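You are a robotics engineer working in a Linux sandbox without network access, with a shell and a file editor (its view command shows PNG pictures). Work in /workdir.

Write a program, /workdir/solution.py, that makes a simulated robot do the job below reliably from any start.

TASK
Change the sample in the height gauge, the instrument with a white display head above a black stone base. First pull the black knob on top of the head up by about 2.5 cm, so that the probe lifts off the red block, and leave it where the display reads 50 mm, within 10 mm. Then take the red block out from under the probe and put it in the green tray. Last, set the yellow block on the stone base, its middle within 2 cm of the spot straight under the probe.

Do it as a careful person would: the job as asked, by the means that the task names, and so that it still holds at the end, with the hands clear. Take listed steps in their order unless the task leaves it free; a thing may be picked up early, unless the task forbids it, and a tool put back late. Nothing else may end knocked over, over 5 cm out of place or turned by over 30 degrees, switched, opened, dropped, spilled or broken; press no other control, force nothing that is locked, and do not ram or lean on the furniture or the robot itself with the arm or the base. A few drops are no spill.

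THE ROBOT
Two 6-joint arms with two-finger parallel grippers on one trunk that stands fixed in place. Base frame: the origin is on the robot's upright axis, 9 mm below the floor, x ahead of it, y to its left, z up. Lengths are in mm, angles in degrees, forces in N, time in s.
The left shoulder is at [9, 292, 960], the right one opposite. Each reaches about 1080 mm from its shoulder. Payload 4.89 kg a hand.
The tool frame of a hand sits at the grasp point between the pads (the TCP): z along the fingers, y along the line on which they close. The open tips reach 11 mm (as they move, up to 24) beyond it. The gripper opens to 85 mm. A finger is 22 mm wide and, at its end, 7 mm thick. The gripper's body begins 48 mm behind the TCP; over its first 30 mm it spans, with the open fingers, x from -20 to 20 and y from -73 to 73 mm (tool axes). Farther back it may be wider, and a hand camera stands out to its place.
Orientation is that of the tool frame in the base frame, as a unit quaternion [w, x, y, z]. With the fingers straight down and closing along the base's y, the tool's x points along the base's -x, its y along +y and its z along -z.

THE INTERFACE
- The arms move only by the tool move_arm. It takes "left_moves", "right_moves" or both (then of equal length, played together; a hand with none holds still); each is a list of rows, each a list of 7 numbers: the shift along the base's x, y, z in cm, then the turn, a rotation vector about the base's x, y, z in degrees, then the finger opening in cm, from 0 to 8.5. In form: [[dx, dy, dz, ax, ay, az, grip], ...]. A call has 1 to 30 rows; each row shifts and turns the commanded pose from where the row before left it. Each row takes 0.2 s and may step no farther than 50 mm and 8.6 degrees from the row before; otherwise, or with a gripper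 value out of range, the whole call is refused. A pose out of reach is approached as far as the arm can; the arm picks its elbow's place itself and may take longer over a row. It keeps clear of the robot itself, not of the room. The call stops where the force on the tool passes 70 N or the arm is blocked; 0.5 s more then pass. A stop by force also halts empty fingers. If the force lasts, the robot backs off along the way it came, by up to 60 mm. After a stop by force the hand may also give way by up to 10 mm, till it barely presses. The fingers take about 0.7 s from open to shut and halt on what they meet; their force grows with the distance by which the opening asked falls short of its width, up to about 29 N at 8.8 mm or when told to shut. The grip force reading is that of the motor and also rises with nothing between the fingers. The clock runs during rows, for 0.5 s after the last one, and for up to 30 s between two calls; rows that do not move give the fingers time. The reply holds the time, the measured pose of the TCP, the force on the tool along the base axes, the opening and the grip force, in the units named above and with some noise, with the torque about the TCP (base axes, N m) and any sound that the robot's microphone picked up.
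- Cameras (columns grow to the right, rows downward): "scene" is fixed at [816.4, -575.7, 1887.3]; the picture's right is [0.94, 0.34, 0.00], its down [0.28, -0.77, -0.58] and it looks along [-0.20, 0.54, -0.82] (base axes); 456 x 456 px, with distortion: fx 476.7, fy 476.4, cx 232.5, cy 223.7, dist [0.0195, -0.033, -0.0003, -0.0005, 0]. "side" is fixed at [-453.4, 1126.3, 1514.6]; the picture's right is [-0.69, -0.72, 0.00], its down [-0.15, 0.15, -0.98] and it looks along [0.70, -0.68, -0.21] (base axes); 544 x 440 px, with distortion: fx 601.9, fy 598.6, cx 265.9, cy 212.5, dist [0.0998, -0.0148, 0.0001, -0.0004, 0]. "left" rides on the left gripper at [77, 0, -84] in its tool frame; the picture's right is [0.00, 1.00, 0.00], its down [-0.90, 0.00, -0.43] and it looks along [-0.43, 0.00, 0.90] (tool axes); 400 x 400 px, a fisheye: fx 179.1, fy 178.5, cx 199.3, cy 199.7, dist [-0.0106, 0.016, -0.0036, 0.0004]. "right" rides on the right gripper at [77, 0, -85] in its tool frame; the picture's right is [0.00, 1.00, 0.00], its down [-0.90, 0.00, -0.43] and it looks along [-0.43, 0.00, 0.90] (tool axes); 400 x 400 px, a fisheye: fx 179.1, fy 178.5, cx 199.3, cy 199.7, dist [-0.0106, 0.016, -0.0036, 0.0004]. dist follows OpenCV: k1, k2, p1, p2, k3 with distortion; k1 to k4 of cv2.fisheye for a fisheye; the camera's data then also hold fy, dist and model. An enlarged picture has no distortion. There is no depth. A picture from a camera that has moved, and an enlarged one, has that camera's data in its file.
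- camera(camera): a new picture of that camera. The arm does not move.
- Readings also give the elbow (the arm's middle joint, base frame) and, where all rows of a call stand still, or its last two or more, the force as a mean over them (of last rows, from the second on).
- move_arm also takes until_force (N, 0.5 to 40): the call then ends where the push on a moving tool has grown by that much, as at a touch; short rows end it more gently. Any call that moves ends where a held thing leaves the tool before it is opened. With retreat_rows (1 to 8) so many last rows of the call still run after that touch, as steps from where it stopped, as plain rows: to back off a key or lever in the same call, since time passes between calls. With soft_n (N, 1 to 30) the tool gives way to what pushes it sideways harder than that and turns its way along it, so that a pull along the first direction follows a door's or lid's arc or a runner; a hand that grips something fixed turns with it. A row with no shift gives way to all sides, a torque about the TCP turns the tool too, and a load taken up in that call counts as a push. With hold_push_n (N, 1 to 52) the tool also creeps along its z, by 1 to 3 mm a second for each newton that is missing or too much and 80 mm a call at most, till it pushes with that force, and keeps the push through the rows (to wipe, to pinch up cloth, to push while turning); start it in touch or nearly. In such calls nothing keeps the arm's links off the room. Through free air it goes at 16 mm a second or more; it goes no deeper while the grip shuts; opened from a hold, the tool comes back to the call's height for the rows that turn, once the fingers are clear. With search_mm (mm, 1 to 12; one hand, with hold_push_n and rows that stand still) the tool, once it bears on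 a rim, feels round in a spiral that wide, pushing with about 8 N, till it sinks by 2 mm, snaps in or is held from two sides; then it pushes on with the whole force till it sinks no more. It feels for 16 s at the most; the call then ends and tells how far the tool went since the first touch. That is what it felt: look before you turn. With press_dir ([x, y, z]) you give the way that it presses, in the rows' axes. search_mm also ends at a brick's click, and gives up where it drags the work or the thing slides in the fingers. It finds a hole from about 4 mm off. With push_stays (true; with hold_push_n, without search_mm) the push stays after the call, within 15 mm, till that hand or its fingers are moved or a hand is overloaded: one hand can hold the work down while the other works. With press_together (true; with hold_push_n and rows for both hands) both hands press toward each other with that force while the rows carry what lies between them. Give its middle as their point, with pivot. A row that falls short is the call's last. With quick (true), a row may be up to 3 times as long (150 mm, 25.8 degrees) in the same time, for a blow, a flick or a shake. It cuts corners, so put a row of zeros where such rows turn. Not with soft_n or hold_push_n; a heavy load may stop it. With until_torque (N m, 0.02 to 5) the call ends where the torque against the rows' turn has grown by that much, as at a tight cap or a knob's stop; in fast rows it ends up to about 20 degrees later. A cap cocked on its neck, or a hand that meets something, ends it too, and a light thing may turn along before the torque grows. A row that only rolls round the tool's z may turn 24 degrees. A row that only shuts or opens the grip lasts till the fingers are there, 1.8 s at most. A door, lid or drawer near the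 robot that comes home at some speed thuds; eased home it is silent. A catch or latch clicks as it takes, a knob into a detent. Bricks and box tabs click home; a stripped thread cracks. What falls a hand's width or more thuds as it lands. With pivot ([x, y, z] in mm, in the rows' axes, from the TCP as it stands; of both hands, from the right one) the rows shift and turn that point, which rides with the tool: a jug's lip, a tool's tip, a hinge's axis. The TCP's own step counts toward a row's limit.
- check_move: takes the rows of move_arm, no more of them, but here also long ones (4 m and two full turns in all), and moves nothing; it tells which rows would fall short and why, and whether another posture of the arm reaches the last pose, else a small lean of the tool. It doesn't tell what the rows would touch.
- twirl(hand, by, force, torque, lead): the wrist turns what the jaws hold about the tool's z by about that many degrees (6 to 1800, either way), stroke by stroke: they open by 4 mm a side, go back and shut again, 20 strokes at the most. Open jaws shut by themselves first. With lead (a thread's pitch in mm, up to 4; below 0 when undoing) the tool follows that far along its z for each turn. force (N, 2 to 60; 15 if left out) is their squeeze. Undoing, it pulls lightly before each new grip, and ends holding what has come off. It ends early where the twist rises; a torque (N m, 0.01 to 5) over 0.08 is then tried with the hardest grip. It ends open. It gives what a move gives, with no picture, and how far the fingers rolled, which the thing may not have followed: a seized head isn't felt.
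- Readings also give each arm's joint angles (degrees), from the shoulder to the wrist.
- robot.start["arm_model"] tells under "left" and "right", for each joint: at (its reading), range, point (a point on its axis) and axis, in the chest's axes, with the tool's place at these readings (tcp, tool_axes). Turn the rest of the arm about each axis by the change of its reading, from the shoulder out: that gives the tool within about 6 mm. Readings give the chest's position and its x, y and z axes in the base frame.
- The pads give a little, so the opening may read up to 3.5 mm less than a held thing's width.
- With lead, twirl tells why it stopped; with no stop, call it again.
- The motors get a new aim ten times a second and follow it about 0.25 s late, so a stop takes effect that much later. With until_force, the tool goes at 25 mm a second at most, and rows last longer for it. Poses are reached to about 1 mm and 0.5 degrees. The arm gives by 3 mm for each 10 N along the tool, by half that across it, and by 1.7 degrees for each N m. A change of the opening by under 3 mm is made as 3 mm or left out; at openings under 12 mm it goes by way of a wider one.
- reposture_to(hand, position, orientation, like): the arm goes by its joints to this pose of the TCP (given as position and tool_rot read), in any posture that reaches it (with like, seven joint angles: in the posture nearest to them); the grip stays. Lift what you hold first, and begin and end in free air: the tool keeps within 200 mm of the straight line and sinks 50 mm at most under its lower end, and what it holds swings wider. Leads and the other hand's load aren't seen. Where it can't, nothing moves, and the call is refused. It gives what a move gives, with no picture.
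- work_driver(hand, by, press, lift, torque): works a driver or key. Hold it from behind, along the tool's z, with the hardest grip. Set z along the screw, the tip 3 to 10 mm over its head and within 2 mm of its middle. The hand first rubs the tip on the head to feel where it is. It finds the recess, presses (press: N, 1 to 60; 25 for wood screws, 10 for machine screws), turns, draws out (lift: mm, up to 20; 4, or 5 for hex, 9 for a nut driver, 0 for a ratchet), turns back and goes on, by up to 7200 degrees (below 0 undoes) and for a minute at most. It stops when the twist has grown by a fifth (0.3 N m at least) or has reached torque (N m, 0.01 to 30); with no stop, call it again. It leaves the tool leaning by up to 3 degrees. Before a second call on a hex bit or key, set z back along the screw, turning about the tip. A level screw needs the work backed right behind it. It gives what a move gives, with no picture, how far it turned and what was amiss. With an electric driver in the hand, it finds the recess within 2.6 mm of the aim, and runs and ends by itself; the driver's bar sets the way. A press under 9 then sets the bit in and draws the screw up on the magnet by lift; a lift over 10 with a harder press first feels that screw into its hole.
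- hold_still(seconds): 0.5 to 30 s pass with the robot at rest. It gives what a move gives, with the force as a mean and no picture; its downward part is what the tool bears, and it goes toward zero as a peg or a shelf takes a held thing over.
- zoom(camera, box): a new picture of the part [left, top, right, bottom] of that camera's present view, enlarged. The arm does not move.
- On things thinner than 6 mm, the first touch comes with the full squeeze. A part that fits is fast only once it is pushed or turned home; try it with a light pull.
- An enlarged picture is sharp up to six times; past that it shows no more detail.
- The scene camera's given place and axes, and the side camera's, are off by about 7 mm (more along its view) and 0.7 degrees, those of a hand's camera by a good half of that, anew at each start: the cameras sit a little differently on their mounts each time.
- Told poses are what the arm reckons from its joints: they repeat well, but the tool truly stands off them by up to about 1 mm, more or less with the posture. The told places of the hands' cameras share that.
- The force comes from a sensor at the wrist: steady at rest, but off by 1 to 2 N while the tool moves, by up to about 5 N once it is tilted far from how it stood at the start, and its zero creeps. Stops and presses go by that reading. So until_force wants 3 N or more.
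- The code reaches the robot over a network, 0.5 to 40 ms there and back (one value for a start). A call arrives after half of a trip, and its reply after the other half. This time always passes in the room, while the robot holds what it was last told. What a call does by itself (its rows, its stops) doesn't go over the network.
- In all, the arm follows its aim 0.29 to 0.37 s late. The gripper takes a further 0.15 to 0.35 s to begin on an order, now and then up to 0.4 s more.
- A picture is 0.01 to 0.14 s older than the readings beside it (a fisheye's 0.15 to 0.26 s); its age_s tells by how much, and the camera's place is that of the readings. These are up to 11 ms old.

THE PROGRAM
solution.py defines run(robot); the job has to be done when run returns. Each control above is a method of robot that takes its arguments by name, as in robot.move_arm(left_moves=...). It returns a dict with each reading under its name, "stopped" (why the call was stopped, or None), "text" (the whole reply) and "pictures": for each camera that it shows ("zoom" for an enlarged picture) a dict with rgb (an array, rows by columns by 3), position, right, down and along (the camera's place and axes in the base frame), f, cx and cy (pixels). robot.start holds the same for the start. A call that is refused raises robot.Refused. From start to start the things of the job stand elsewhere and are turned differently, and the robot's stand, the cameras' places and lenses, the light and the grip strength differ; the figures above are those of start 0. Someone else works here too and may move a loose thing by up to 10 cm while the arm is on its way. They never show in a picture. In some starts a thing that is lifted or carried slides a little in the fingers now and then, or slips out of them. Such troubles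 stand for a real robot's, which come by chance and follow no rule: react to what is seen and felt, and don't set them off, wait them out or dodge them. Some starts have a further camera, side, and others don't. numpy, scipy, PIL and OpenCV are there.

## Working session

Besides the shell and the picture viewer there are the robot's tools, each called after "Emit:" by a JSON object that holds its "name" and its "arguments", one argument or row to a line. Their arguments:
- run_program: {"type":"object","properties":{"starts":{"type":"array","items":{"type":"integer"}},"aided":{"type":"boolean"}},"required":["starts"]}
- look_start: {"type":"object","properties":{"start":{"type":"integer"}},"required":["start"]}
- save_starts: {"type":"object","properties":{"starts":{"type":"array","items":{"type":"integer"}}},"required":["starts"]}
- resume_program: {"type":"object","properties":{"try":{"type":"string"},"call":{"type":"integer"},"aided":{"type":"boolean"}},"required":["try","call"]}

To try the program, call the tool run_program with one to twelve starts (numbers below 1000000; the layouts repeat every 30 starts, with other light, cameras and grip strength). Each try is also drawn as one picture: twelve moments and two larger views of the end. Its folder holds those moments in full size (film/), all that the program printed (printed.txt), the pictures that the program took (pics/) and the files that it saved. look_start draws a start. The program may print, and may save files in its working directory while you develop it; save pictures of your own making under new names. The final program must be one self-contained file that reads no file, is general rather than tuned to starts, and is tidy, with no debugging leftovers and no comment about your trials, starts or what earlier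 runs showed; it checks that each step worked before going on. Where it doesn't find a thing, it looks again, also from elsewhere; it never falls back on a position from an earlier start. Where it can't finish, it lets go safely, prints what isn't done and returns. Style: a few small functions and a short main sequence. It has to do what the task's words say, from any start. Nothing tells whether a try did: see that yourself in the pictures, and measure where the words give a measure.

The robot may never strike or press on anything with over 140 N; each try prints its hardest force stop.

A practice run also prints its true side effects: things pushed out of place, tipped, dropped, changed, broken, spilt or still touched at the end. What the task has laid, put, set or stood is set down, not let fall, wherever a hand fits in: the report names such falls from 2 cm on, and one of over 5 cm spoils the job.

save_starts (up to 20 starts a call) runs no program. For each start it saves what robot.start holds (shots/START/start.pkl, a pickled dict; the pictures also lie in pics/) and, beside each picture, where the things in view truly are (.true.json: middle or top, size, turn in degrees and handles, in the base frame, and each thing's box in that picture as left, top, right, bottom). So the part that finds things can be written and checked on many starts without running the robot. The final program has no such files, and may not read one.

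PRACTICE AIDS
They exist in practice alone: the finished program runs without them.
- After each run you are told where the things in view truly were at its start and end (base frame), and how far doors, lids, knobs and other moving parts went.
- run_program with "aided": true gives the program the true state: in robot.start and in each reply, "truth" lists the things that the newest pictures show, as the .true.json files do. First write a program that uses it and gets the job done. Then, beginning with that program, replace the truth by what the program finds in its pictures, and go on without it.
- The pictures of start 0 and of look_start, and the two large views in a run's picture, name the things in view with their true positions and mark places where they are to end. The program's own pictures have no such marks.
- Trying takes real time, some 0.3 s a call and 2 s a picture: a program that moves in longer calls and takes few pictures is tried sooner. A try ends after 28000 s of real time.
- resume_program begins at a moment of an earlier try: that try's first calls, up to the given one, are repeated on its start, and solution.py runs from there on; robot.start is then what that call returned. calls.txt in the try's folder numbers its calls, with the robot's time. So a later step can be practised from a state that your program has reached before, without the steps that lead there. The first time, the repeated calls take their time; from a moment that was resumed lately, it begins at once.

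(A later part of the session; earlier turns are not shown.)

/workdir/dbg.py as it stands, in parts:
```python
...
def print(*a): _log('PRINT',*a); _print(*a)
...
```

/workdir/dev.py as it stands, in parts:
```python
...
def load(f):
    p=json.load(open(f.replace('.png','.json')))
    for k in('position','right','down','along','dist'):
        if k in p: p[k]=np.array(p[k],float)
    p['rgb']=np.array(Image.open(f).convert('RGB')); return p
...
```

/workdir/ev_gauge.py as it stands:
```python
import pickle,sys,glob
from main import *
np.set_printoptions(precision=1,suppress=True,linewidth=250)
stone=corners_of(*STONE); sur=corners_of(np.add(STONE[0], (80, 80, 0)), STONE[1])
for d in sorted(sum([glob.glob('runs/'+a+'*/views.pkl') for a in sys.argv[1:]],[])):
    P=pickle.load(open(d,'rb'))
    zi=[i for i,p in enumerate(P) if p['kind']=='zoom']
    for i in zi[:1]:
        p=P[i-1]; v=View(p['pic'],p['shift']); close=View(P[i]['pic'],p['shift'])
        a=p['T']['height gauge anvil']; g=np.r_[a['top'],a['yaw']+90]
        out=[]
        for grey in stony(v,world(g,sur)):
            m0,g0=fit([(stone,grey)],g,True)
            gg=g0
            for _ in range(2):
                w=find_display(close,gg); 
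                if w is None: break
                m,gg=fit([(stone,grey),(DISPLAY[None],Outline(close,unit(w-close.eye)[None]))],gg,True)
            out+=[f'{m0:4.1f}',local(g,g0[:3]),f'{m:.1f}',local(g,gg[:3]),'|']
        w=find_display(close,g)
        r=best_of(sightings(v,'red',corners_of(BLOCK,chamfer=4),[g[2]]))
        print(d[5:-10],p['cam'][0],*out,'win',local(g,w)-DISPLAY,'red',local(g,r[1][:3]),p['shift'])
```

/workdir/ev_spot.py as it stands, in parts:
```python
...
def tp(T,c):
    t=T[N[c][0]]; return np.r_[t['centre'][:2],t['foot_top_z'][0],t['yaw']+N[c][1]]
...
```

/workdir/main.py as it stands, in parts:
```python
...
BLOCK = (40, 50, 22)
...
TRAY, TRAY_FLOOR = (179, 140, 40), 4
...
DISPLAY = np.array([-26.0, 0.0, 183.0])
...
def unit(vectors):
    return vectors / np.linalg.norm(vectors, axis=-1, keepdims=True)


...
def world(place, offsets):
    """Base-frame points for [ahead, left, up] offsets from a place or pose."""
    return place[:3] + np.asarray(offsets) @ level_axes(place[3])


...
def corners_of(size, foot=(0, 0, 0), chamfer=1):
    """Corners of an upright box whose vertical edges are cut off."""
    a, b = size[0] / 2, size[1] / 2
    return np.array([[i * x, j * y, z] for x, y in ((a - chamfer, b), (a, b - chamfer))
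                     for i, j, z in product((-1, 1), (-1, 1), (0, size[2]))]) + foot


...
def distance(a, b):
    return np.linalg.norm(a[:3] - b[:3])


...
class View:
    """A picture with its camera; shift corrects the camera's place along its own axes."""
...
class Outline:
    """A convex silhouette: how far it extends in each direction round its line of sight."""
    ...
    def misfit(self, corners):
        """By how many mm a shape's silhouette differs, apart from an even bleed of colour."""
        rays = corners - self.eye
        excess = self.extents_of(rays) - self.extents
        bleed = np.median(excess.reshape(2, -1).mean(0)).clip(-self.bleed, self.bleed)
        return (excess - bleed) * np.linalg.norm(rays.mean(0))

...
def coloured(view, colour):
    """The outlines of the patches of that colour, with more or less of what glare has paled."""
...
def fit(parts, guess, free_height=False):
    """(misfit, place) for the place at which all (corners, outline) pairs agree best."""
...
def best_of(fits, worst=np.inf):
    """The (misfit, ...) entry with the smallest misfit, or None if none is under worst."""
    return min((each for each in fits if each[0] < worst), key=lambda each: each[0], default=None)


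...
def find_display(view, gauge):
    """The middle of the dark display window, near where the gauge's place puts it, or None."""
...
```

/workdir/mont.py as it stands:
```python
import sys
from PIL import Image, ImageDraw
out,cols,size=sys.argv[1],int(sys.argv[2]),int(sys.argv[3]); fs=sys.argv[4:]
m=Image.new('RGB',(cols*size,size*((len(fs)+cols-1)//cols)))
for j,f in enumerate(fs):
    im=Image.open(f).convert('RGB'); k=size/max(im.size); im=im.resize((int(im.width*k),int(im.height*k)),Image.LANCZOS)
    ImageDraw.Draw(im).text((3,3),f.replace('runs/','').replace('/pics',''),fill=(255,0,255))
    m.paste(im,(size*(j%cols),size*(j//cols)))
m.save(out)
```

Emit:
{"name": "run_program", "arguments": {
  "starts": [4,14,15,16,17,18,19,20],
  "aided": true
}}

```text
start 4: the program ran to its end; ended at 182 s after 131 calls; force stops 0; side effects: none; picture: runs/012_start4/film.png
truly, at the start (base frame, mm): height gauge probe middle [733.0, 290.0, 1073.0], slid to 46.4 (shut 0.0, open 70.0); test block middle [733.0, 290.0, 906.0], turned -87.0 degrees; finished parts tray middle [1020.0, -18.0, 880.0], turned 127.0 degrees; marked drilling block middle [644.0, 5.0, 871.0], turned 59.0 degrees; height gauge anvil top [733.0, 290.0, 895.0], turned -87.0 degrees; height gauge zero button middle [705.0, 289.0, 1056.0], slid to -0.0 (shut 0.0, open 3.0)
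truly, at the end (base frame, mm): height gauge probe middle [730.0, 297.0, 1099.0], slid to 20.5 (shut 0.0, open 70.0); test block middle [1011.0, 1.0, 875.0], turned -99.0 degrees; finished parts tray middle [1020.0, -18.0, 880.0], turned 127.0 degrees; marked drilling block middle [731.0, 290.0, 906.0], turned 92.0 degrees; height gauge anvil top [730.0, 297.0, 895.0], turned -90.0 degrees; height gauge zero button middle [702.0, 296.0, 1056.0], slid to -0.0 (shut 0.0, open 3.0)
truly, parts that move: height gauge probe slides from 0 (shut) to 70 (open) mm: 46.4 at the start, 20.3 to 46.5 on the way, 20.5 at the end; height gauge zero button slides from 0 (shut) to 3 (open) mm: -0 at the start, -0 to -0 on the way, -0 at the end; bend tester lever turns from 0 (shut) to 70 (open) degrees: -0 at the start, -0 to -0 on the way, -0 at the end; test bars drawer slides from 0 (shut) to 340 (open) mm: 0 at the start, 0 to 0 on the way, 0 at the end; bend tester zero button slides from 0 (shut) to 3 (open) mm: -0 at the start, -0 to -0 on the way, -0 at the end; bend tester ram slides from 0 (shut) to 50 (open) mm: -0 at the start, -0 to -0 on the way, -0 at the end; bench vice jaw slides from 0 (shut) to 45 (open) mm: 0 at the start, 0 to 0 on the way, 0 at the end; nozzles drawer slides from 0 (shut) to 340 (open) mm: 0 at the start, 0 to 0 on the way, 0 at the end
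Trying again: the yellow block wasn't between the fingers
Trying again: something was in the way of the block
The sample is changed.

start 14: the program ran to its end; ended at 154 s after 111 calls; force stops 0; side effects: none; picture: runs/012_start14/film.png
truly, at the start (base frame, mm): height gauge probe middle [593.0, -621.0, 1060.0], slid to 46.4 (shut 0.0, open 70.0); test block middle [593.0, -621.0, 892.0], turned -134.0 degrees; finished parts tray middle [545.0, -1019.0, 866.0], turned 89.0 degrees; marked drilling block middle [463.0, -691.0, 857.0], turned 48.0 degrees; height gauge anvil top [593.0, -621.0, 881.0], turned -134.0 degrees; height gauge zero button middle [573.0, -601.0, 1042.0], slid to -0.0 (shut 0.0, open 3.0)
truly, at the end (base frame, mm): height gauge probe middle [593.0, -621.0, 1085.0], slid to 21.2 (shut 0.0, open 70.0); test block middle [550.0, -1019.0, 861.0], turned -96.0 degrees; finished parts tray middle [545.0, -1019.0, 866.0], turned 89.0 degrees; marked drilling block middle [592.0, -619.0, 892.0], turned 46.0 degrees; height gauge anvil top [593.0, -621.0, 881.0], turned -134.0 degrees; height gauge zero button middle [573.0, -601.0, 1042.0], slid to -0.0 (shut 0.0, open 3.0)
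truly, parts that move: height gauge probe slides from 0 (shut) to 70 (open) mm: 46.4 at the start, 21.1 to 46.4 on the way, 21.2 at the end; height gauge zero button slides from 0 (shut) to 3 (open) mm: -0 at the start, -0 to -0 on the way, -0 at the end; bend tester lever turns from 0 (shut) to 70 (open) degrees: -0 at the start, -0 to -0 on the way, -0 at the end; test bars drawer slides from 0 (shut) to 340 (open) mm: 0 at the start, 0 to 0 on the way, 0 at the end; bend tester zero button slides from 0 (shut) to 3 (open) mm: -0 at the start, -0 to -0 on the way, -0 at the end; bend tester ram slides from 0 (shut) to 50 (open) mm: -0 at the start, -0 to -0 on the way, -0 at the end; bench vice jaw slides from 0 (shut) to 45 (open) mm: 0 at the start, 0 to 0 on the way, 0 at the end; nozzles drawer slides from 0 (shut) to 340 (open) mm: 0 at the start, 0 to 0 on the way, 0 at the end
The sample is changed.

start 15: the program ran to its end; ended at 349 s after 192 calls; force stops 0; side effects: none; picture: runs/012_start15/film.png
truly, at the start (base frame, mm): height gauge probe middle [870.0, 129.0, 1054.0], slid to 46.4 (shut 0.0, open 70.0); test block middle [870.0, 129.0, 887.0], turned -94.0 degrees; finished parts tray middle [1065.0, -282.0, 861.0], turned -152.0 degrees; marked drilling block middle [734.0, -71.0, 852.0], turned 172.0 degrees; height gauge anvil top [870.0, 129.0, 876.0], turned -94.0 degrees
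truly, at the end (base frame, mm): height gauge probe middle [870.0, 129.0, 1079.0], slid to 21.6 (shut 0.0, open 70.0); test block middle [918.0, 160.0, 887.0], turned -96.0 degrees; finished parts tray middle [1065.0, -282.0, 861.0], turned -152.0 degrees; marked drilling block middle [734.0, -71.0, 852.0], turned 172.0 degrees; height gauge anvil top [870.0, 129.0, 876.0], turned -94.0 degrees
truly, parts that move: height gauge probe slides from 0 (shut) to 70 (open) mm: 46.4 at the start, 21.5 to 46.8 on the way, 21.6 at the end; height gauge zero button slides from 0 (shut) to 3 (open) mm: -0 at the start, -0 to -0 on the way, -0 at the end; bend tester lever turns from 0 (shut) to 70 (open) degrees: -0 at the start, -0 to -0 on the way, -0 at the end; bend tester zero button slides from 0 (shut) to 3 (open) mm: -0 at the start, -0 to -0 on the way, -0 at the end; bend tester ram slides from 0 (shut) to 50 (open) mm: -0 at the start, -0 to -0 on the way, -0 at the end; test bars drawer slides from 0 (shut) to 340 (open) mm: 0 at the start, 0 to 0 on the way, 0 at the end
Trying again: the red block wasn't between the fingers
Trying again: the red block is out of reach or hemmed in
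Trying again: the red block is out of reach or hemmed in
Trying again: the red block is out of reach or hemmed in
Trying again: the red block is out of reach or hemmed in
Trying again: the red block is out of reach or hemmed in
Trying again: the red block is out of reach or hemmed in
Trying again: the red block is out of reach or hemmed in
Trying again: the red block is out of reach or hemmed in
Trying again: the red block is out of reach or hemmed in
Trying again: the red block is out of reach or hemmed in
Trying again: the red block is out of reach or hemmed in
Trying again: the red block is out of reach or hemmed in
Trying again: the red block is out of reach or hemmed in
Trying again: the red block is out of reach or hemmed in
Trying again: the red block is out of reach or hemmed in
Trying again: the red block is out of reach or hemmed in
Not done: putting the red block in the tray; setting the yellow block under the probe (it didn't come right after many attempts)

start 16: the program ran to its end; ended at 160 s after 114 calls; force stops 0; side effects: none; picture: runs/012_start16/film.png
truly, at the start (base frame, mm): height gauge probe middle [906.0, -84.0, 1074.0], slid to 46.4 (shut 0.0, open 70.0); test block middle [906.0, -84.0, 906.0], turned -97.0 degrees; finished parts tray middle [998.0, -333.0, 880.0], turned 54.0 degrees; marked drilling block middle [763.0, -303.0, 871.0], turned 96.0 degrees; height gauge anvil top [906.0, -84.0, 895.0], turned -97.0 degrees
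truly, at the end (base frame, mm): height gauge probe middle [906.0, -84.0, 1099.0], slid to 21.2 (shut 0.0, open 70.0); test block middle [1003.0, -337.0, 875.0], turned -130.0 degrees; finished parts tray middle [998.0, -333.0, 880.0], turned 54.0 degrees; marked drilling block middle [903.0, -84.0, 906.0], turned 83.0 degrees; height gauge anvil top [906.0, -84.0, 895.0], turned -97.0 degrees
truly, parts that move: height gauge probe slides from 0 (shut) to 70 (open) mm: 46.4 at the start, 21.1 to 46.5 on the way, 21.2 at the end; height gauge zero button slides from 0 (shut) to 3 (open) mm: -0 at the start, -0 to -0 on the way, -0 at the end; test bars drawer slides from 0 (shut) to 340 (open) mm: 0 at the start, 0 to 0 on the way, 0 at the end; bend tester lever turns from 0 (shut) to 70 (open) degrees: -0 at the start, -0 to -0 on the way, -0 at the end; bench vice jaw slides from 0 (shut) to 45 (open) mm: 0 at the start, 0 to 0 on the way, 0 at the end; nozzles drawer slides from 0 (shut) to 340 (open) mm: 0 at the start, 0 to 0 on the way, 0 at the end; bench vice handle turns from 0 (shut) to 360 (open) degrees: 0 at the start, 0 to 0 on the way, 0 at the end
The sample is changed.

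start 17: the program ran to its end; ended at 211 s after 169 calls; force stops 0; side effects: none; picture: runs/012_start17/film.png
truly, at the start (base frame, mm): height gauge probe middle [912.0, 213.0, 1070.0], slid to 46.4 (shut 0.0, open 70.0); test block middle [912.0, 213.0, 902.0], turned -89.0 degrees; finished parts tray middle [986.0, -101.0, 876.0], turned 167.0 degrees; marked drilling block middle [822.0, 2.0, 867.0], turned -151.0 degrees; height gauge anvil top [912.0, 213.0, 891.0], turned -89.0 degrees
truly, at the end (base frame, mm): height gauge probe middle [912.0, 213.0, 1096.0], slid to 20.6 (shut 0.0, open 70.0); test block middle [958.0, 252.0, 902.0], turned -89.0 degrees; finished parts tray middle [986.0, -101.0, 876.0], turned 167.0 degrees; marked drilling block middle [822.0, 2.0, 867.0], turned -151.0 degrees; height gauge anvil top [912.0, 213.0, 891.0], turned -89.0 degrees
truly, parts that move: height gauge probe slides from 0 (shut) to 70 (open) mm: 46.4 at the start, 20.5 to 46.5 on the way, 20.6 at the end; height gauge zero button slides from 0 (shut) to 3 (open) mm: -0 at the start, -0 to -0 on the way, -0 at the end; test bars drawer slides from 0 (shut) to 340 (open) mm: 0 at the start, 0 to 0 on the way, 0 at the end; bend tester lever turns from 0 (shut) to 70 (open) degrees: -0 at the start, -0 to -0 on the way, -0 at the end
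Trying again: the left hand didn't get there: None
Trying again: the red block is out of reach or hemmed in
Trying again: the red block is out of reach or hemmed in
Trying again: the red block is out of reach or hemmed in
Trying again: the red block is out of reach or hemmed in
Trying again: the red block is out of reach or hemmed in
Trying again: the red block is out of reach or hemmed in
Trying again: the red block is out of reach or hemmed in
Trying again: the red block is out of reach or hemmed in
Trying again: the red block is out of reach or hemmed in
Trying again: the red block is out of reach or hemmed in
Trying again: the red block is out of reach or hemmed in
Trying again: the red block is out of reach or hemmed in
Trying again: the red block is out of reach or hemmed in
Trying again: the red block is out of reach or hemmed in
Trying again: the red block is out of reach or hemmed in
Trying again: the red block is out of reach or hemmed in
Trying again: the red block is out of reach or hemmed in
Trying again: the red block is out of reach or hemmed in
Trying again: the red block is out of reach or hemmed in
Not done: putting the red block in the tray; setting the yellow block under the probe (it didn't come right after many attempts)

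start 18: the program ran to its end; ended at 257 s after 187 calls; force stops 0; side effects: none; picture: runs/012_start18/film.png
truly, at the start (base frame, mm): height gauge probe middle [207.0, -906.0, 1058.0], slid to 46.4 (shut 0.0, open 70.0); test block middle [207.0, -906.0, 890.0], turned -175.0 degrees; finished parts tray middle [-16.0, -993.0, 864.0], turned 31.0 degrees; marked drilling block middle [94.0, -746.0, 855.0], turned -61.0 degrees; height gauge anvil top [207.0, -906.0, 879.0], turned -175.0 degrees
truly, at the end (base frame, mm): height gauge probe middle [207.0, -906.0, 1082.0], slid to 21.5 (shut 0.0, open 70.0); test block middle [-13.0, -996.0, 859.0], turned -157.0 degrees; finished parts tray middle [-16.0, -993.0, 864.0], turned 31.0 degrees; marked drilling block middle [8.0, -753.0, 855.0], turned -60.0 degrees; height gauge anvil top [207.0, -906.0, 879.0], turned -175.0 degrees
truly, parts that move: height gauge probe slides from 0 (shut) to 70 (open) mm: 46.4 at the start, 21.4 to 46.5 on the way, 21.5 at the end; height gauge zero button slides from 0 (shut) to 3 (open) mm: -0 at the start, -0 to -0 on the way, -0 at the end; bend tester lever turns from 0 (shut) to 70 (open) degrees: -0 at the start, -0 to -0 on the way, -0 at the end; test bars drawer slides from 0 (shut) to 340 (open) mm: 0 at the start, 0 to 0 on the way, 0 at the end; bench vice jaw slides from 0 (shut) to 45 (open) mm: 0 at the start, 0 to 0 on the way, 0 at the end; nozzles drawer slides from 0 (shut) to 340 (open) mm: 0 at the start, 0 to 0 on the way, 0 at the end; bench vice handle turns from 0 (shut) to 360 (open) degrees: 0 at the start, 0 to 0 on the way, 0 at the end; bend tester ram slides from 0 (shut) to 50 (open) mm: -0 at the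 start, -0 to -0 on the way, -0 at the end
Trying again: the yellow block wasn't between the fingers
Trying again: the right hand didn't get there: None
Trying again: the right hand didn't get there: None
Trying again: the right hand didn't get there: None
Trying again: the right hand didn't get there: None
Trying again: the right hand didn't get there: None
Trying again: the right hand didn't get there: None
Trying again: the right hand didn't get there: None
Trying again: the right hand didn't get there: None
Trying again: the right hand didn't get there: None
Trying again: the right hand didn't get there: None
Trying again: the right hand didn't get there: None
Trying again: the right hand didn't get there: None
Trying again: the right hand didn't get there: None
Trying again: the right hand didn't get there: None
Trying again: the right hand didn't get there: None
Trying again: the right hand didn't get there: None
Trying again: the right hand didn't get there: None
Trying again: the right hand didn't get there: None
Not done: setting the yellow block under the probe (it didn't come right after many attempts)

start 19: the program ran to its end; ended at 156 s after 114 calls; force stops 0; side effects: none; picture: runs/012_start19/film.png
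truly, at the start (base frame, mm): height gauge probe middle [815.0, -274.0, 1064.0], slid to 46.4 (shut 0.0, open 70.0); test block middle [815.0, -274.0, 897.0], turned -139.0 degrees; finished parts tray middle [881.0, -597.0, 871.0], turned 59.0 degrees; marked drilling block middle [607.0, -327.0, 862.0], turned 50.0 degrees; height gauge anvil top [815.0, -274.0, 886.0], turned -139.0 degrees
truly, at the end (base frame, mm): height gauge probe middle [815.0, -274.0, 1090.0], slid to 20.6 (shut 0.0, open 70.0); test block middle [884.0, -598.0, 866.0], turned -117.0 degrees; finished parts tray middle [881.0, -597.0, 871.0], turned 59.0 degrees; marked drilling block middle [814.0, -275.0, 897.0], turned 39.0 degrees; height gauge anvil top [815.0, -274.0, 886.0], turned -139.0 degrees
truly, parts that move: height gauge probe slides from 0 (shut) to 70 (open) mm: 46.4 at the start, 20.6 to 47 on the way, 20.6 at the end; height gauge zero button slides from 0 (shut) to 3 (open) mm: -0 at the start, -0 to -0 on the way, -0 at the end; test bars drawer slides from 0 (shut) to 340 (open) mm: 0 at the start, 0 to 0 on the way, 0 at the end; bend tester lever turns from 0 (shut) to 70 (open) degrees: -0 at the start, -0 to -0 on the way, -0 at the end; bench vice jaw slides from 0 (shut) to 45 (open) mm: 0 at the start, 0 to 0 on the way, 0 at the end; bench vice handle turns from 0 (shut) to 360 (open) degrees: 0 at the start, 0 to 0 on the way, 0 at the end; nozzles drawer slides from 0 (shut) to 340 (open) mm: 0 at the start, 0 to 0 on the way, 0 at the end
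The sample is changed.

start 20: the program ran to its end; ended at 296 s after 230 calls; force stops 0; side effects: none; picture: runs/012_start20/film.png
truly, at the start (base frame, mm): height gauge probe middle [500.0, 764.0, 1073.0], slid to 46.4 (shut 0.0, open 70.0); test block middle [500.0, 764.0, 905.0], turned -44.0 degrees; finished parts tray middle [796.0, 671.0, 879.0], turned 172.0 degrees; marked drilling block middle [444.0, 588.0, 870.0], turned -167.0 degrees; height gauge anvil top [500.0, 764.0, 894.0], turned -44.0 degrees; bend tester lever middle [203.0, 1042.0, 1235.0], turned to -0.0 degrees (shut 0.0, open 70.0); bend tester zero button middle [136.0, 1062.0, 1104.0], slid to -0.0 (shut 0.0, open 3.0); bend tester ram middle [166.0, 1094.0, 1028.0], slid to -0.0 (shut 0.0, open 50.0)
truly, at the end (base frame, mm): height gauge probe middle [500.0, 764.0, 1099.0], slid to 20.1 (shut 0.0, open 70.0); test block middle [797.0, 674.0, 874.0], turned -11.0 degrees; finished parts tray middle [796.0, 671.0, 879.0], turned 172.0 degrees; marked drilling block middle [444.0, 588.0, 870.0], turned -167.0 degrees; height gauge anvil top [500.0, 764.0, 894.0], turned -44.0 degrees; bend tester lever middle [203.0, 1042.0, 1235.0], turned to -0.0 degrees (shut 0.0, open 70.0); bend tester ram middle [166.0, 1094.0, 1028.0], slid to -0.0 (shut 0.0, open 50.0)
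truly, parts that move: height gauge probe slides from 0 (shut) to 70 (open) mm: 46.4 at the start, 20.1 to 46.5 on the way, 20.1 at the end; bend tester lever turns from 0 (shut) to 70 (open) degrees: -0 at the start, -0 to -0 on the way, -0 at the end; bend tester zero button slides from 0 (shut) to 3 (open) mm: -0 at the start, -0 to -0 on the way, -0 at the end; bend tester ram slides from 0 (shut) to 50 (open) mm: -0 at the start, -0 to -0 on the way, -0 at the end; test bars drawer slides from 0 (shut) to 340 (open) mm: 0 at the start, 0 to 0 on the way, 0 at the end; height gauge zero button slides from 0 (shut) to 3 (open) mm: -0 at the start, -0 to -0 on the way, -0 at the end; bench vice jaw slides from 0 (shut) to 45 (open) mm: 0 at the start, 0 to 0 on the way, 0 at the end; nozzles drawer slides from 0 (shut) to 340 (open) mm: 0 at the start, 0 to 0 on the way, 0 at the end
Trying again: the left hand didn't get there: None
Trying again: the left hand didn't get there: None
Trying again: the left hand didn't get there: None
Trying again: the left hand didn't get there: None
Trying again: the left hand didn't get there: None
Trying again: the left hand didn't get there: None
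Trying again: the left hand didn't get there: None
Trying again: the left hand didn't get there: None
Trying again: the left hand didn't get there: None
Trying again: the left hand didn't get there: None
Trying again: the left hand didn't get there: None
Trying again: the left hand didn't get there: None
Trying again: the left hand didn't get there: None
Trying again: the left hand didn't get there: None
Trying again: the left hand didn't get there: None
Trying again: the left hand didn't get there: None
Trying again: the left hand didn't get there: None
Trying again: the left hand didn't get there: None
Trying again: the left hand didn't get there: None
Not done: setting the yellow block under the probe (it didn't come right after many attempts)
```

```bash
cd /workdir && f(){ echo == $1; grep -v ' camera \| zoom \|read_d\|spot green' runs/012_start$1/log.txt | grep -B$3 -A$4 -m1 "$2" | sed 's/ F \[[^]]*\]//; s/  */ /g' | cut -c1-150; }; f 17 "get there" 8 12; f 18 "get there" 4 0; f 20 "get there" 8 0; f 15 "hemmed" 34 0 | grep -v 'plan_tray'; grep -h '~ test' runs/012_start15/log.txt | tail -4
```

```text
== 17
#63 t=75.8 left 4r [874.0, 210.8, 954.0] o 72.4 elb 84.0 
 ~ test [954.0, 249.0, 902.0] -89.0 [891.0, 913.0]
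#64 t=78.9 left 2r {'until_force': 8} [913.1, 211.3, 909.9] o 72.4 elb 77.2 
 ~ test [958.0, 252.0, 902.0] -89.0 [891.0, 913.0]
 seen_elsewhere False 0.1s
#67 t=82.8 left 7r [912.7, 213.3, 916.0] o 0.0 elb 77.3 
#68 t=86.5 left 7r [912.5, 213.2, 915.8] o 72.8 elb 77.4 
#69 t=88.4 left 6r [865.8, 209.7, 960.8] o 72.4 elb 85.4 
PRINT Trying again: the left hand didn't get there: None
 spot red True [963.9 249.7 882. -0.5] (40, 50, 22) ERR [ 5.9 -2.3 -9. -1.5] 1.0s
 plan_grasp left -20.8 [946.3 260.1 909. -30.5 48. ] 0.2s
 plan_tray left 4.1 [961.5 -88.9 878. -14.3 42. ] 0.4s
 plan_grasp right -1000 None 0.1s
 plan_tray right 4.2 [985.5 -95.8 878. -11. 42. ] 0.8s
 plan_grasp left -20.8 [946.3 260.1 909. -30.5 48. ] 0.2s
 plan_block_view left 9.7 [ 894.9 290.3 1112. -30.5 42. ] 0.2s
#72 t=93.6 left 4r [809.9, 250.5, 1036.5] o 72.8 elb 95.5 
#73 t=95.0 left 4r [895.2, 290.6, 1112.0] o 72.8 elb 71.4 
 spot red True [969.1 243.3 882. 4.8] (40, 50, 22) ERR [11.1 -8.7 -9. 3.8] 0.5s
 plan_grasp left -1000 None 0.2s
PRINT Trying again: the red block is out of reach or hemmed in
== 18
 plan_grasp right 14.1 [ -31. -772.7 870. -53.5 42. ] 0.3s
 plan_block_view right 17.0 [ -13.5 -796.3 973. -53.5 42. ] 0.3s
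#133 t=193.0 right 3r [73.6, -788.2, 947.5] o 72.3 elb 145.7 
#134 t=195.4 right 20r [38.0, -791.0, 957.9] o 72.3 elb 159.1 ["right hand out of reach, approached as far as the arm can: row 9 (row 9: the arm would
PRINT Trying again: the right hand didn't get there: None
== 20
 plan_stone right -1000 None 0.0s
 plan_grasp left 14.6 [435.9 586.9 888.6 12. 42. ] 0.3s
 plan_block_view left 17.0 [464.6 593. 991.6 12. 42. ] 0.3s
#92 t=122.3 left 1r [464.4, 593.4, 992.3] o 72.9 elb 147.8 
 spot yellow True [445.1 589. 861.6 103.1] (40, 50, 22) ERR [1.1 1. 2.6 0.1] 0.7s
 plan_grasp left 14.7 [436. 586.8 888.6 13.1 42. ] 0.3s
#95 t=126.7 left 7r [464.4, 593.1, 992.4] o 62.0 elb 147.8 
#96 t=128.0 left 3r [410.4, 581.5, 944.9] o 62.0 elb 158.8 ["left hand out of reach, approached as far as the arm can: row 3 (row 3: the arm would mee
PRINT Trying again: the left hand didn't get there: None
== 15
#74 t=97.9 right 7r [852.9, 114.9, 1098.7] o 72.3 elb 45.5 
 spot red True [1007.3 147.5 833.8 -70.6] (22, 50, 40) ERR [ 89.3 -12.5 -42.2 -64.6] 1.7s
 spot red True [1006.9 152.7 833.8 -69.6] (22, 50, 40) ERR [ 88.9 -7.3 -42.2 -63.6] 1.8s
 plan_grasp left -1000 None 0.1s
 plan_grasp right -1000 None 0.0s
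 plan_grasp right -1000 None 0.0s
 plan_block_view right 0.7 [ 944.2 38.8 1013.8 61.2 42. ] 0.0s
#79 t=106.1 right 3r [853.1, 45.4, 1122.5] o 72.3 elb 54.7 
#80 t=108.2 right 7r [944.4, 38.7, 1014.0] o 72.3 elb 28.5 
 spot red True [924.2 166. 868.8 -7.3] (40, 50, 22) ERR [ 6.2 6. -7.2 -1.3] 1.0s
 spot red True [931.6 220. 833.8 -6.7] (40, 50, 22) ERR [ 13.6 60. -42.2 -0.7] 0.9s
 plan_grasp left -1000 None 0.2s
 plan_grasp right -1000 None 0.1s
 plan_grasp right -1000 None 0.1s
 plan_block_view right 5.5 [ 802.4 205.8 1063.8 6.3 42. ] 0.1s
#85 t=115.3 right 5r [784.1, 38.3, 1039.7] o 72.3 elb 73.4 
#86 t=118.2 right 11r [802.9, 205.8, 1064.1] o 72.3 elb 32.5 
 spot red True [929.8 158.6 868.8 -11.9] (40, 50, 22) ERR [11.8 -1.4 -7.2 -5.9] 0.6s
 spot red True [930.3 158.5 868.8 -12.4] (40, 50, 22) ERR [12.3 -1.5 -7.2 -6.4] 0.6s
 plan_grasp left -21.9 [915.2 172.3 895.8 -42.4 48. ] 0.2s
 plan_grasp right -1000 None 0.1s
#91 t=125.3 right 9r [644.7, 16.4, 1210.3] o 72.3 elb 60.3 
#92 t=128.3 right 11r [346.0, -174.8, 1357.9] o 72.3 elb 65.4 
 plan_grasp left -21.9 [915.2 172.3 895.8 -42.4 48. ] 0.2s
 plan_block_view left 8.8 [ 871.3 212.5 1098.8 -42.4 42. ] 0.2s
#93 t=132.4 left 16r [870.6, 212.8, 1098.4] o 85.1 elb 72.8 
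 spot red True [928.1 149.2 868.8 -4.1] (40, 50, 22) ERR [ 10.1 -10.8 -7.2 1.9] 0.6s
 plan_grasp left -1000 None 0.2s
PRINT Trying again: the red block is out of reach or hemmed in
   ~ test [914.0, 158.0, 887.0] -97.0 [876.0, 898.0]
   ~ test [917.0, 160.0, 887.0] -97.0 [876.0, 898.0]
   ~ test [918.0, 160.0, 887.0] -96.0 [876.0, 898.0]
```

```bash
cd /workdir && python3 ev_gauge.py 012 | cut -c1-200; grep -h -m1 'out of reach, appr' runs/012_start20/log.txt | cut -c100-420;  python3 mont.py /tmp/m.png 4 350 $(for n in 15 17; do ls runs/012_start$n/pics/*.png | grep -B1 -m1 zoom; done) $(ls runs/012_start15/pics/*right.png | sed -n '2,3p') $(ls runs/012_start17/pics/*left.png | sed -n '2,3p')
```

```text
012_start14 r  5.1 [  1.2  -0.7 -13.5] 3.4 [-3.3 -0.3 -0.1] |  0.8 [ 0.5  0.6 -3.3] 0.6 [-0.5  0.1 -0.8] | win [ 0.   0.1 -0.6] red [-3.1  0.2  0. ] [ 0.5 -4.   5. ]
012_start15 r  3.7 [ 18.4  -3.9 -30.3] 2.9 [10.6  0.2 -7.2] |  0.9 [ 16.8  -0.4 -13.5] 0.7 [14.  -0.1 -8.4] | win [-0.   0.1 -3.4] red [ 5.1 -0.5  0. ] [ 2.  -6.  16.5]
012_start16 r  8.9 [-0.8  0.5 -3.6] 5.0 [-1.4  0.8  1.3] |  0.9 [ 2.5  1.  -3. ] 0.7 [1.7 1.  0.2] | win [-0.   0.9  1.1] red [-0.4  0.8  0. ] [ 1.5  6.  -1.5]
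012_start17 l  8.1 [ 11.2  -2.7 -10.8] 4.5 [10.6 -1.9 -8.6] |  0.9 [ 15.4  -2.2 -12.2] 0.8 [14.6 -1.5 -9.9] | win [ 0.  -2.1 -5.1] red [ 3.3 -1.8  0. ] [-5.5 -0.5  9. ]
012_start18 r  0.8 [-1.8 -2.1 -4.4] 0.9 [-3.  -1.  -1.2] |  1.0 [ 0.9 -1.9 -5.8] 1.0 [-0.5 -0.7 -1.8] | win [-0.   0.1 -1.6] red [-3.9 -1.2  0. ] [ 1. -3.  0.]
012_start19 r  0.5 [ 2.4 -1.8 -3.7] 0.6 [ 0.3 -1.  -0.5] |  0.7 [ 4.4 -1.5 -2.9] 0.6 [ 3.8 -0.7 -1.5] | win [-0.  -0.4 -0.1] red [ 0.8 -1.3  0. ] [-3.5 -0.5  0. ]
012_start20 l  8.7 [2.4 0.1 0. ] 4.7 [1.7 0.4 2.3] |  0.9 [ 5.   0.2 -1.3] 0.7 [3.9 0.5 1.4] | win [-0.  -0.1  2.9] red [3.2 0.4 0. ] [ 0. -2.  0.]
012_start4 l  9.4 [ 0.9  0.5 -1. ] 4.8 [0.6 0.6 0.2] |  0.8 [10.1  0.8 -9.1] 0.6 [ 4.5  0.4 -0.8] | win [-0.   0.1  0.6] red [1.1 0.7 0. ] [ 0.  0. 10.]
 reach, approached as far as the arm can: row 3 (row 3: the arm would meet the robot's body; short by 18.0 mm and 0.0 degrees)"]
```

View /tmp/m.png

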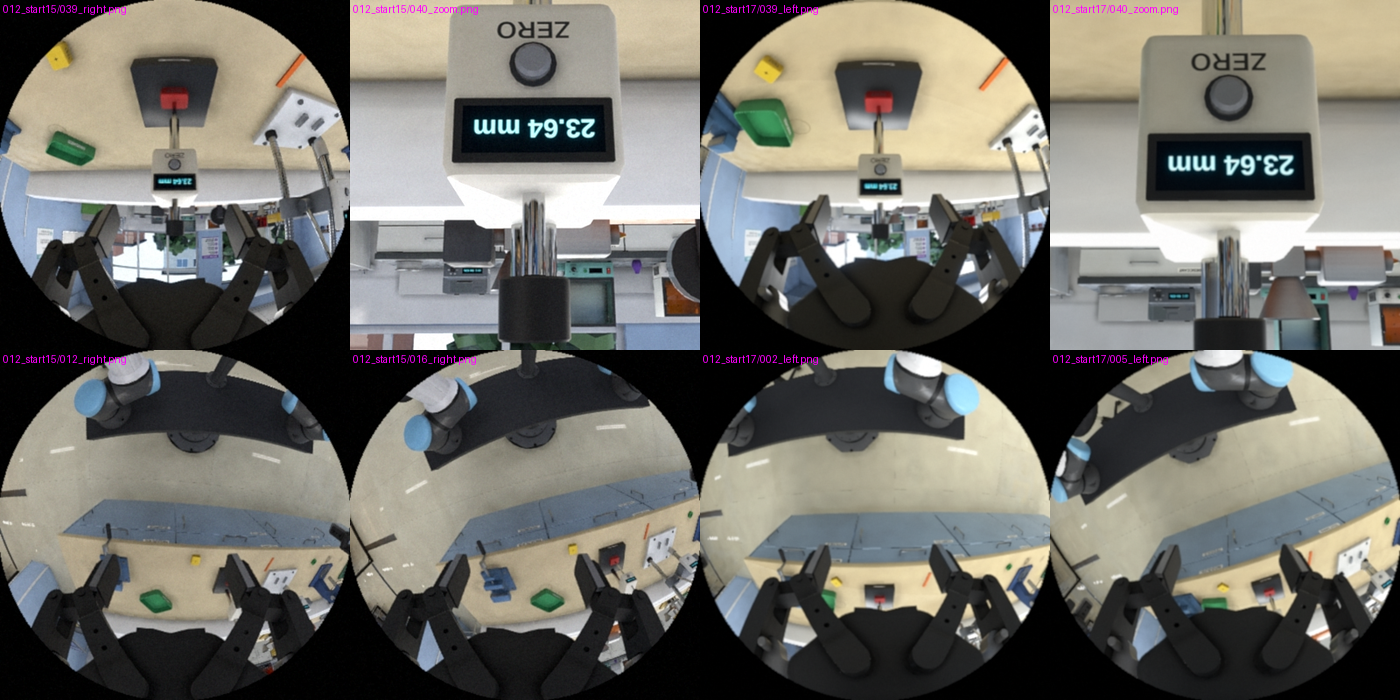

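```bash
cd /workdir && cat > ev_cal.py <<'E'
import pickle,sys,glob
from multiprocessing import Pool
from main import *
from ev_spot import tp
cv2.setNumThreads(1)
np.set_printoptions(precision=1,suppress=True,linewidth=250)
def one(d):
    P=pickle.load(open(d,'rb')); out=[]
    for side in('left','right'):
        parts=[]; last=None; nz=0
        for p in P:
            if p['cam']!=side or p['pose'] is None or p['held']: continue
            v=View(p['pic']); a=p['T']['height gauge anvil']; g=np.r_[a['top'],a['yaw']+90]; used=p['shift']
            if p['kind']=='zoom':
                w=find_display(v,g); nz+=1
                if w is not None and nz<4: parts.append((world(g,DISPLAY[None]),Outline(v,unit(w-v.eye)[None]),ax))
                continue
            ax=v.axes
            if last is not None and distance(last,v.eye)<20: continue
            last=v.eye
            for c in('red','yellow','green'):
                cs=world(tp(p['T'],c),corners_of(TRAY,chamfer=10) if c=='green' else corners_of(BLOCK,chamfer=4))
                best=best_of([(*fit([(cs-cs.mean(0),s)],np.r_[cs.mean(0),0],True),s) for s in coloured(v,c) if s.aim@unit(cs.mean(0)-v.eye)>.99],1.3 if c=='green' else .7)
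                if best and distance(best[1],cs.mean(0))<40: parts.append((cs,best[2],ax))
        if nz==0: continue
        def res(x):
            o=[]
            for cs,s,ax in parts:
                o.append(s.misfit(s.eye+Rotation.from_rotvec(x[3:]@ax,degrees=True).apply(cs-s.eye-x[:3]@ax)))
            return np.r_[np.concatenate(o),x[3:]*3]
        r=least_squares(res,np.zeros(6),loss='soft_l1',f_scale=1)
        cal=[p['pic'] for p in P if p['cam']==side and p['pose'] is None]
        out.append((d[5:-10],side,len(parts),r.x,used,abs(r.fun).mean(),cal))
    return out
if __name__=='__main__':
    R=sum(Pool(2).map(one,sorted(sum([glob.glob('runs/'+a+'*/views.pkl') for a in sys.argv[1:]],[]))),[])
    pickle.dump(R,open('/tmp/cal.pkl','wb'))
    for r in R: print(*r[:4],'pad err',r[4]-r[3][:3],round(r[5],2))
E
OMP_NUM_THREADS=1 python3 ev_cal.py 010 011 012
```

```text
010_start1 left 9 [-1.9 -3.3 -1.2  0.2 -0.1 -0.6] pad err [-0.6  0.3  4.2] 0.71
010_start1 right 6 [-3.4 -1.3 -0.   0.2 -0.4  0. ] pad err [0.9 2.8 1.5] 0.6
010_start4 left 6 [-0.8 -1.5  6.4  0.2 -0.1  0. ] pad err [0.8 1.5 3.6] 0.49
010_start5 right 14 [ 1.6 -2.4 -9.2  0.1  0.   0.3] pad err [-1.1  0.9  4.7] 0.97
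010_start6 right 16 [-1.9 -0.6 -0.7 -0.3 -0.3  0. ] pad err [ 0.9 -1.9  7.2] 1.06
011_start10 right 17 [ -3.2  -1.3 -11.7   0.2  -0.3  -0.2] pad err [ 0.2 -0.2  2.2] 0.83
011_start11 right 19 [ 1.1 -3.1  0.9  0.2 -0.4  0.1] pad err [0.4 0.1 2.6] 0.63
011_start12 right 14 [-2.5 -0.2 -3.1 -0.  -0.2 -0.1] pad err [ 0.5 -0.3  1.6] 0.86
011_start13 left 16 [-2.9 -0.9 -0.8  0.3 -0.   0. ] pad err [-0.1  0.9  3.3] 0.87
011_start4 left 6 [-0.9 -2.   5.7  0.3 -0.1 -0. ] pad err [0.9 2.  4.3] 0.51
011_start7 left 25 [-1.5 -3.1  5.6  0.2 -0.4  0.4] pad err [2.  1.1 2.9] 1.13
011_start8 right 19 [ 3.9  0.9 -2.2  0.5 -0.2  0.4] pad err [1.1 0.6 6.7] 0.81
011_start9 right 64 [-0.9 -3.6  0.2  0.6 -0.7  0. ] pad err [1.4 1.6 2.3] 0.73
012_start14 right 16 [ 0.4 -4.6  3.6  0.6  0.   0.1] pad err [0.1 0.6 1.4] 0.72
012_start15 right 12 [ 0.9 -2.3  1.3 -0.1 -0.3  0. ] pad err [ 1.1 -3.7 15.2] 0.95
012_start16 right 18 [ 0.9  3.6 -3.6  0.6  0.1 -0.2] pad err [0.6 2.4 2.1] 0.78
012_start17 left 12 [-4.5  3.5 -7.4  0.2  0.  -0.2] pad err [-1.  -4.  16.4] 0.8
012_start18 right 20 [ 0.4 -2.3 -2.   0.4 -0.2 -0.4] pad err [ 0.6 -0.7  2. ] 0.86
012_start19 right 18 [-4.3  0.7 -2.2 -0.2 -0.4 -0.2] pad err [ 0.8 -1.2  2.2] 0.65
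012_start20 left 72 [-0.6 -3.4 -2.7 -0.1  0.1 -0.2] pad err [0.6 1.4 2.7] 0.76
012_start4 left 19 [-0.9 -0.3  6.3  0.1 -0.1 -0.1] pad err [0.9 0.3 3.7] 0.94
```

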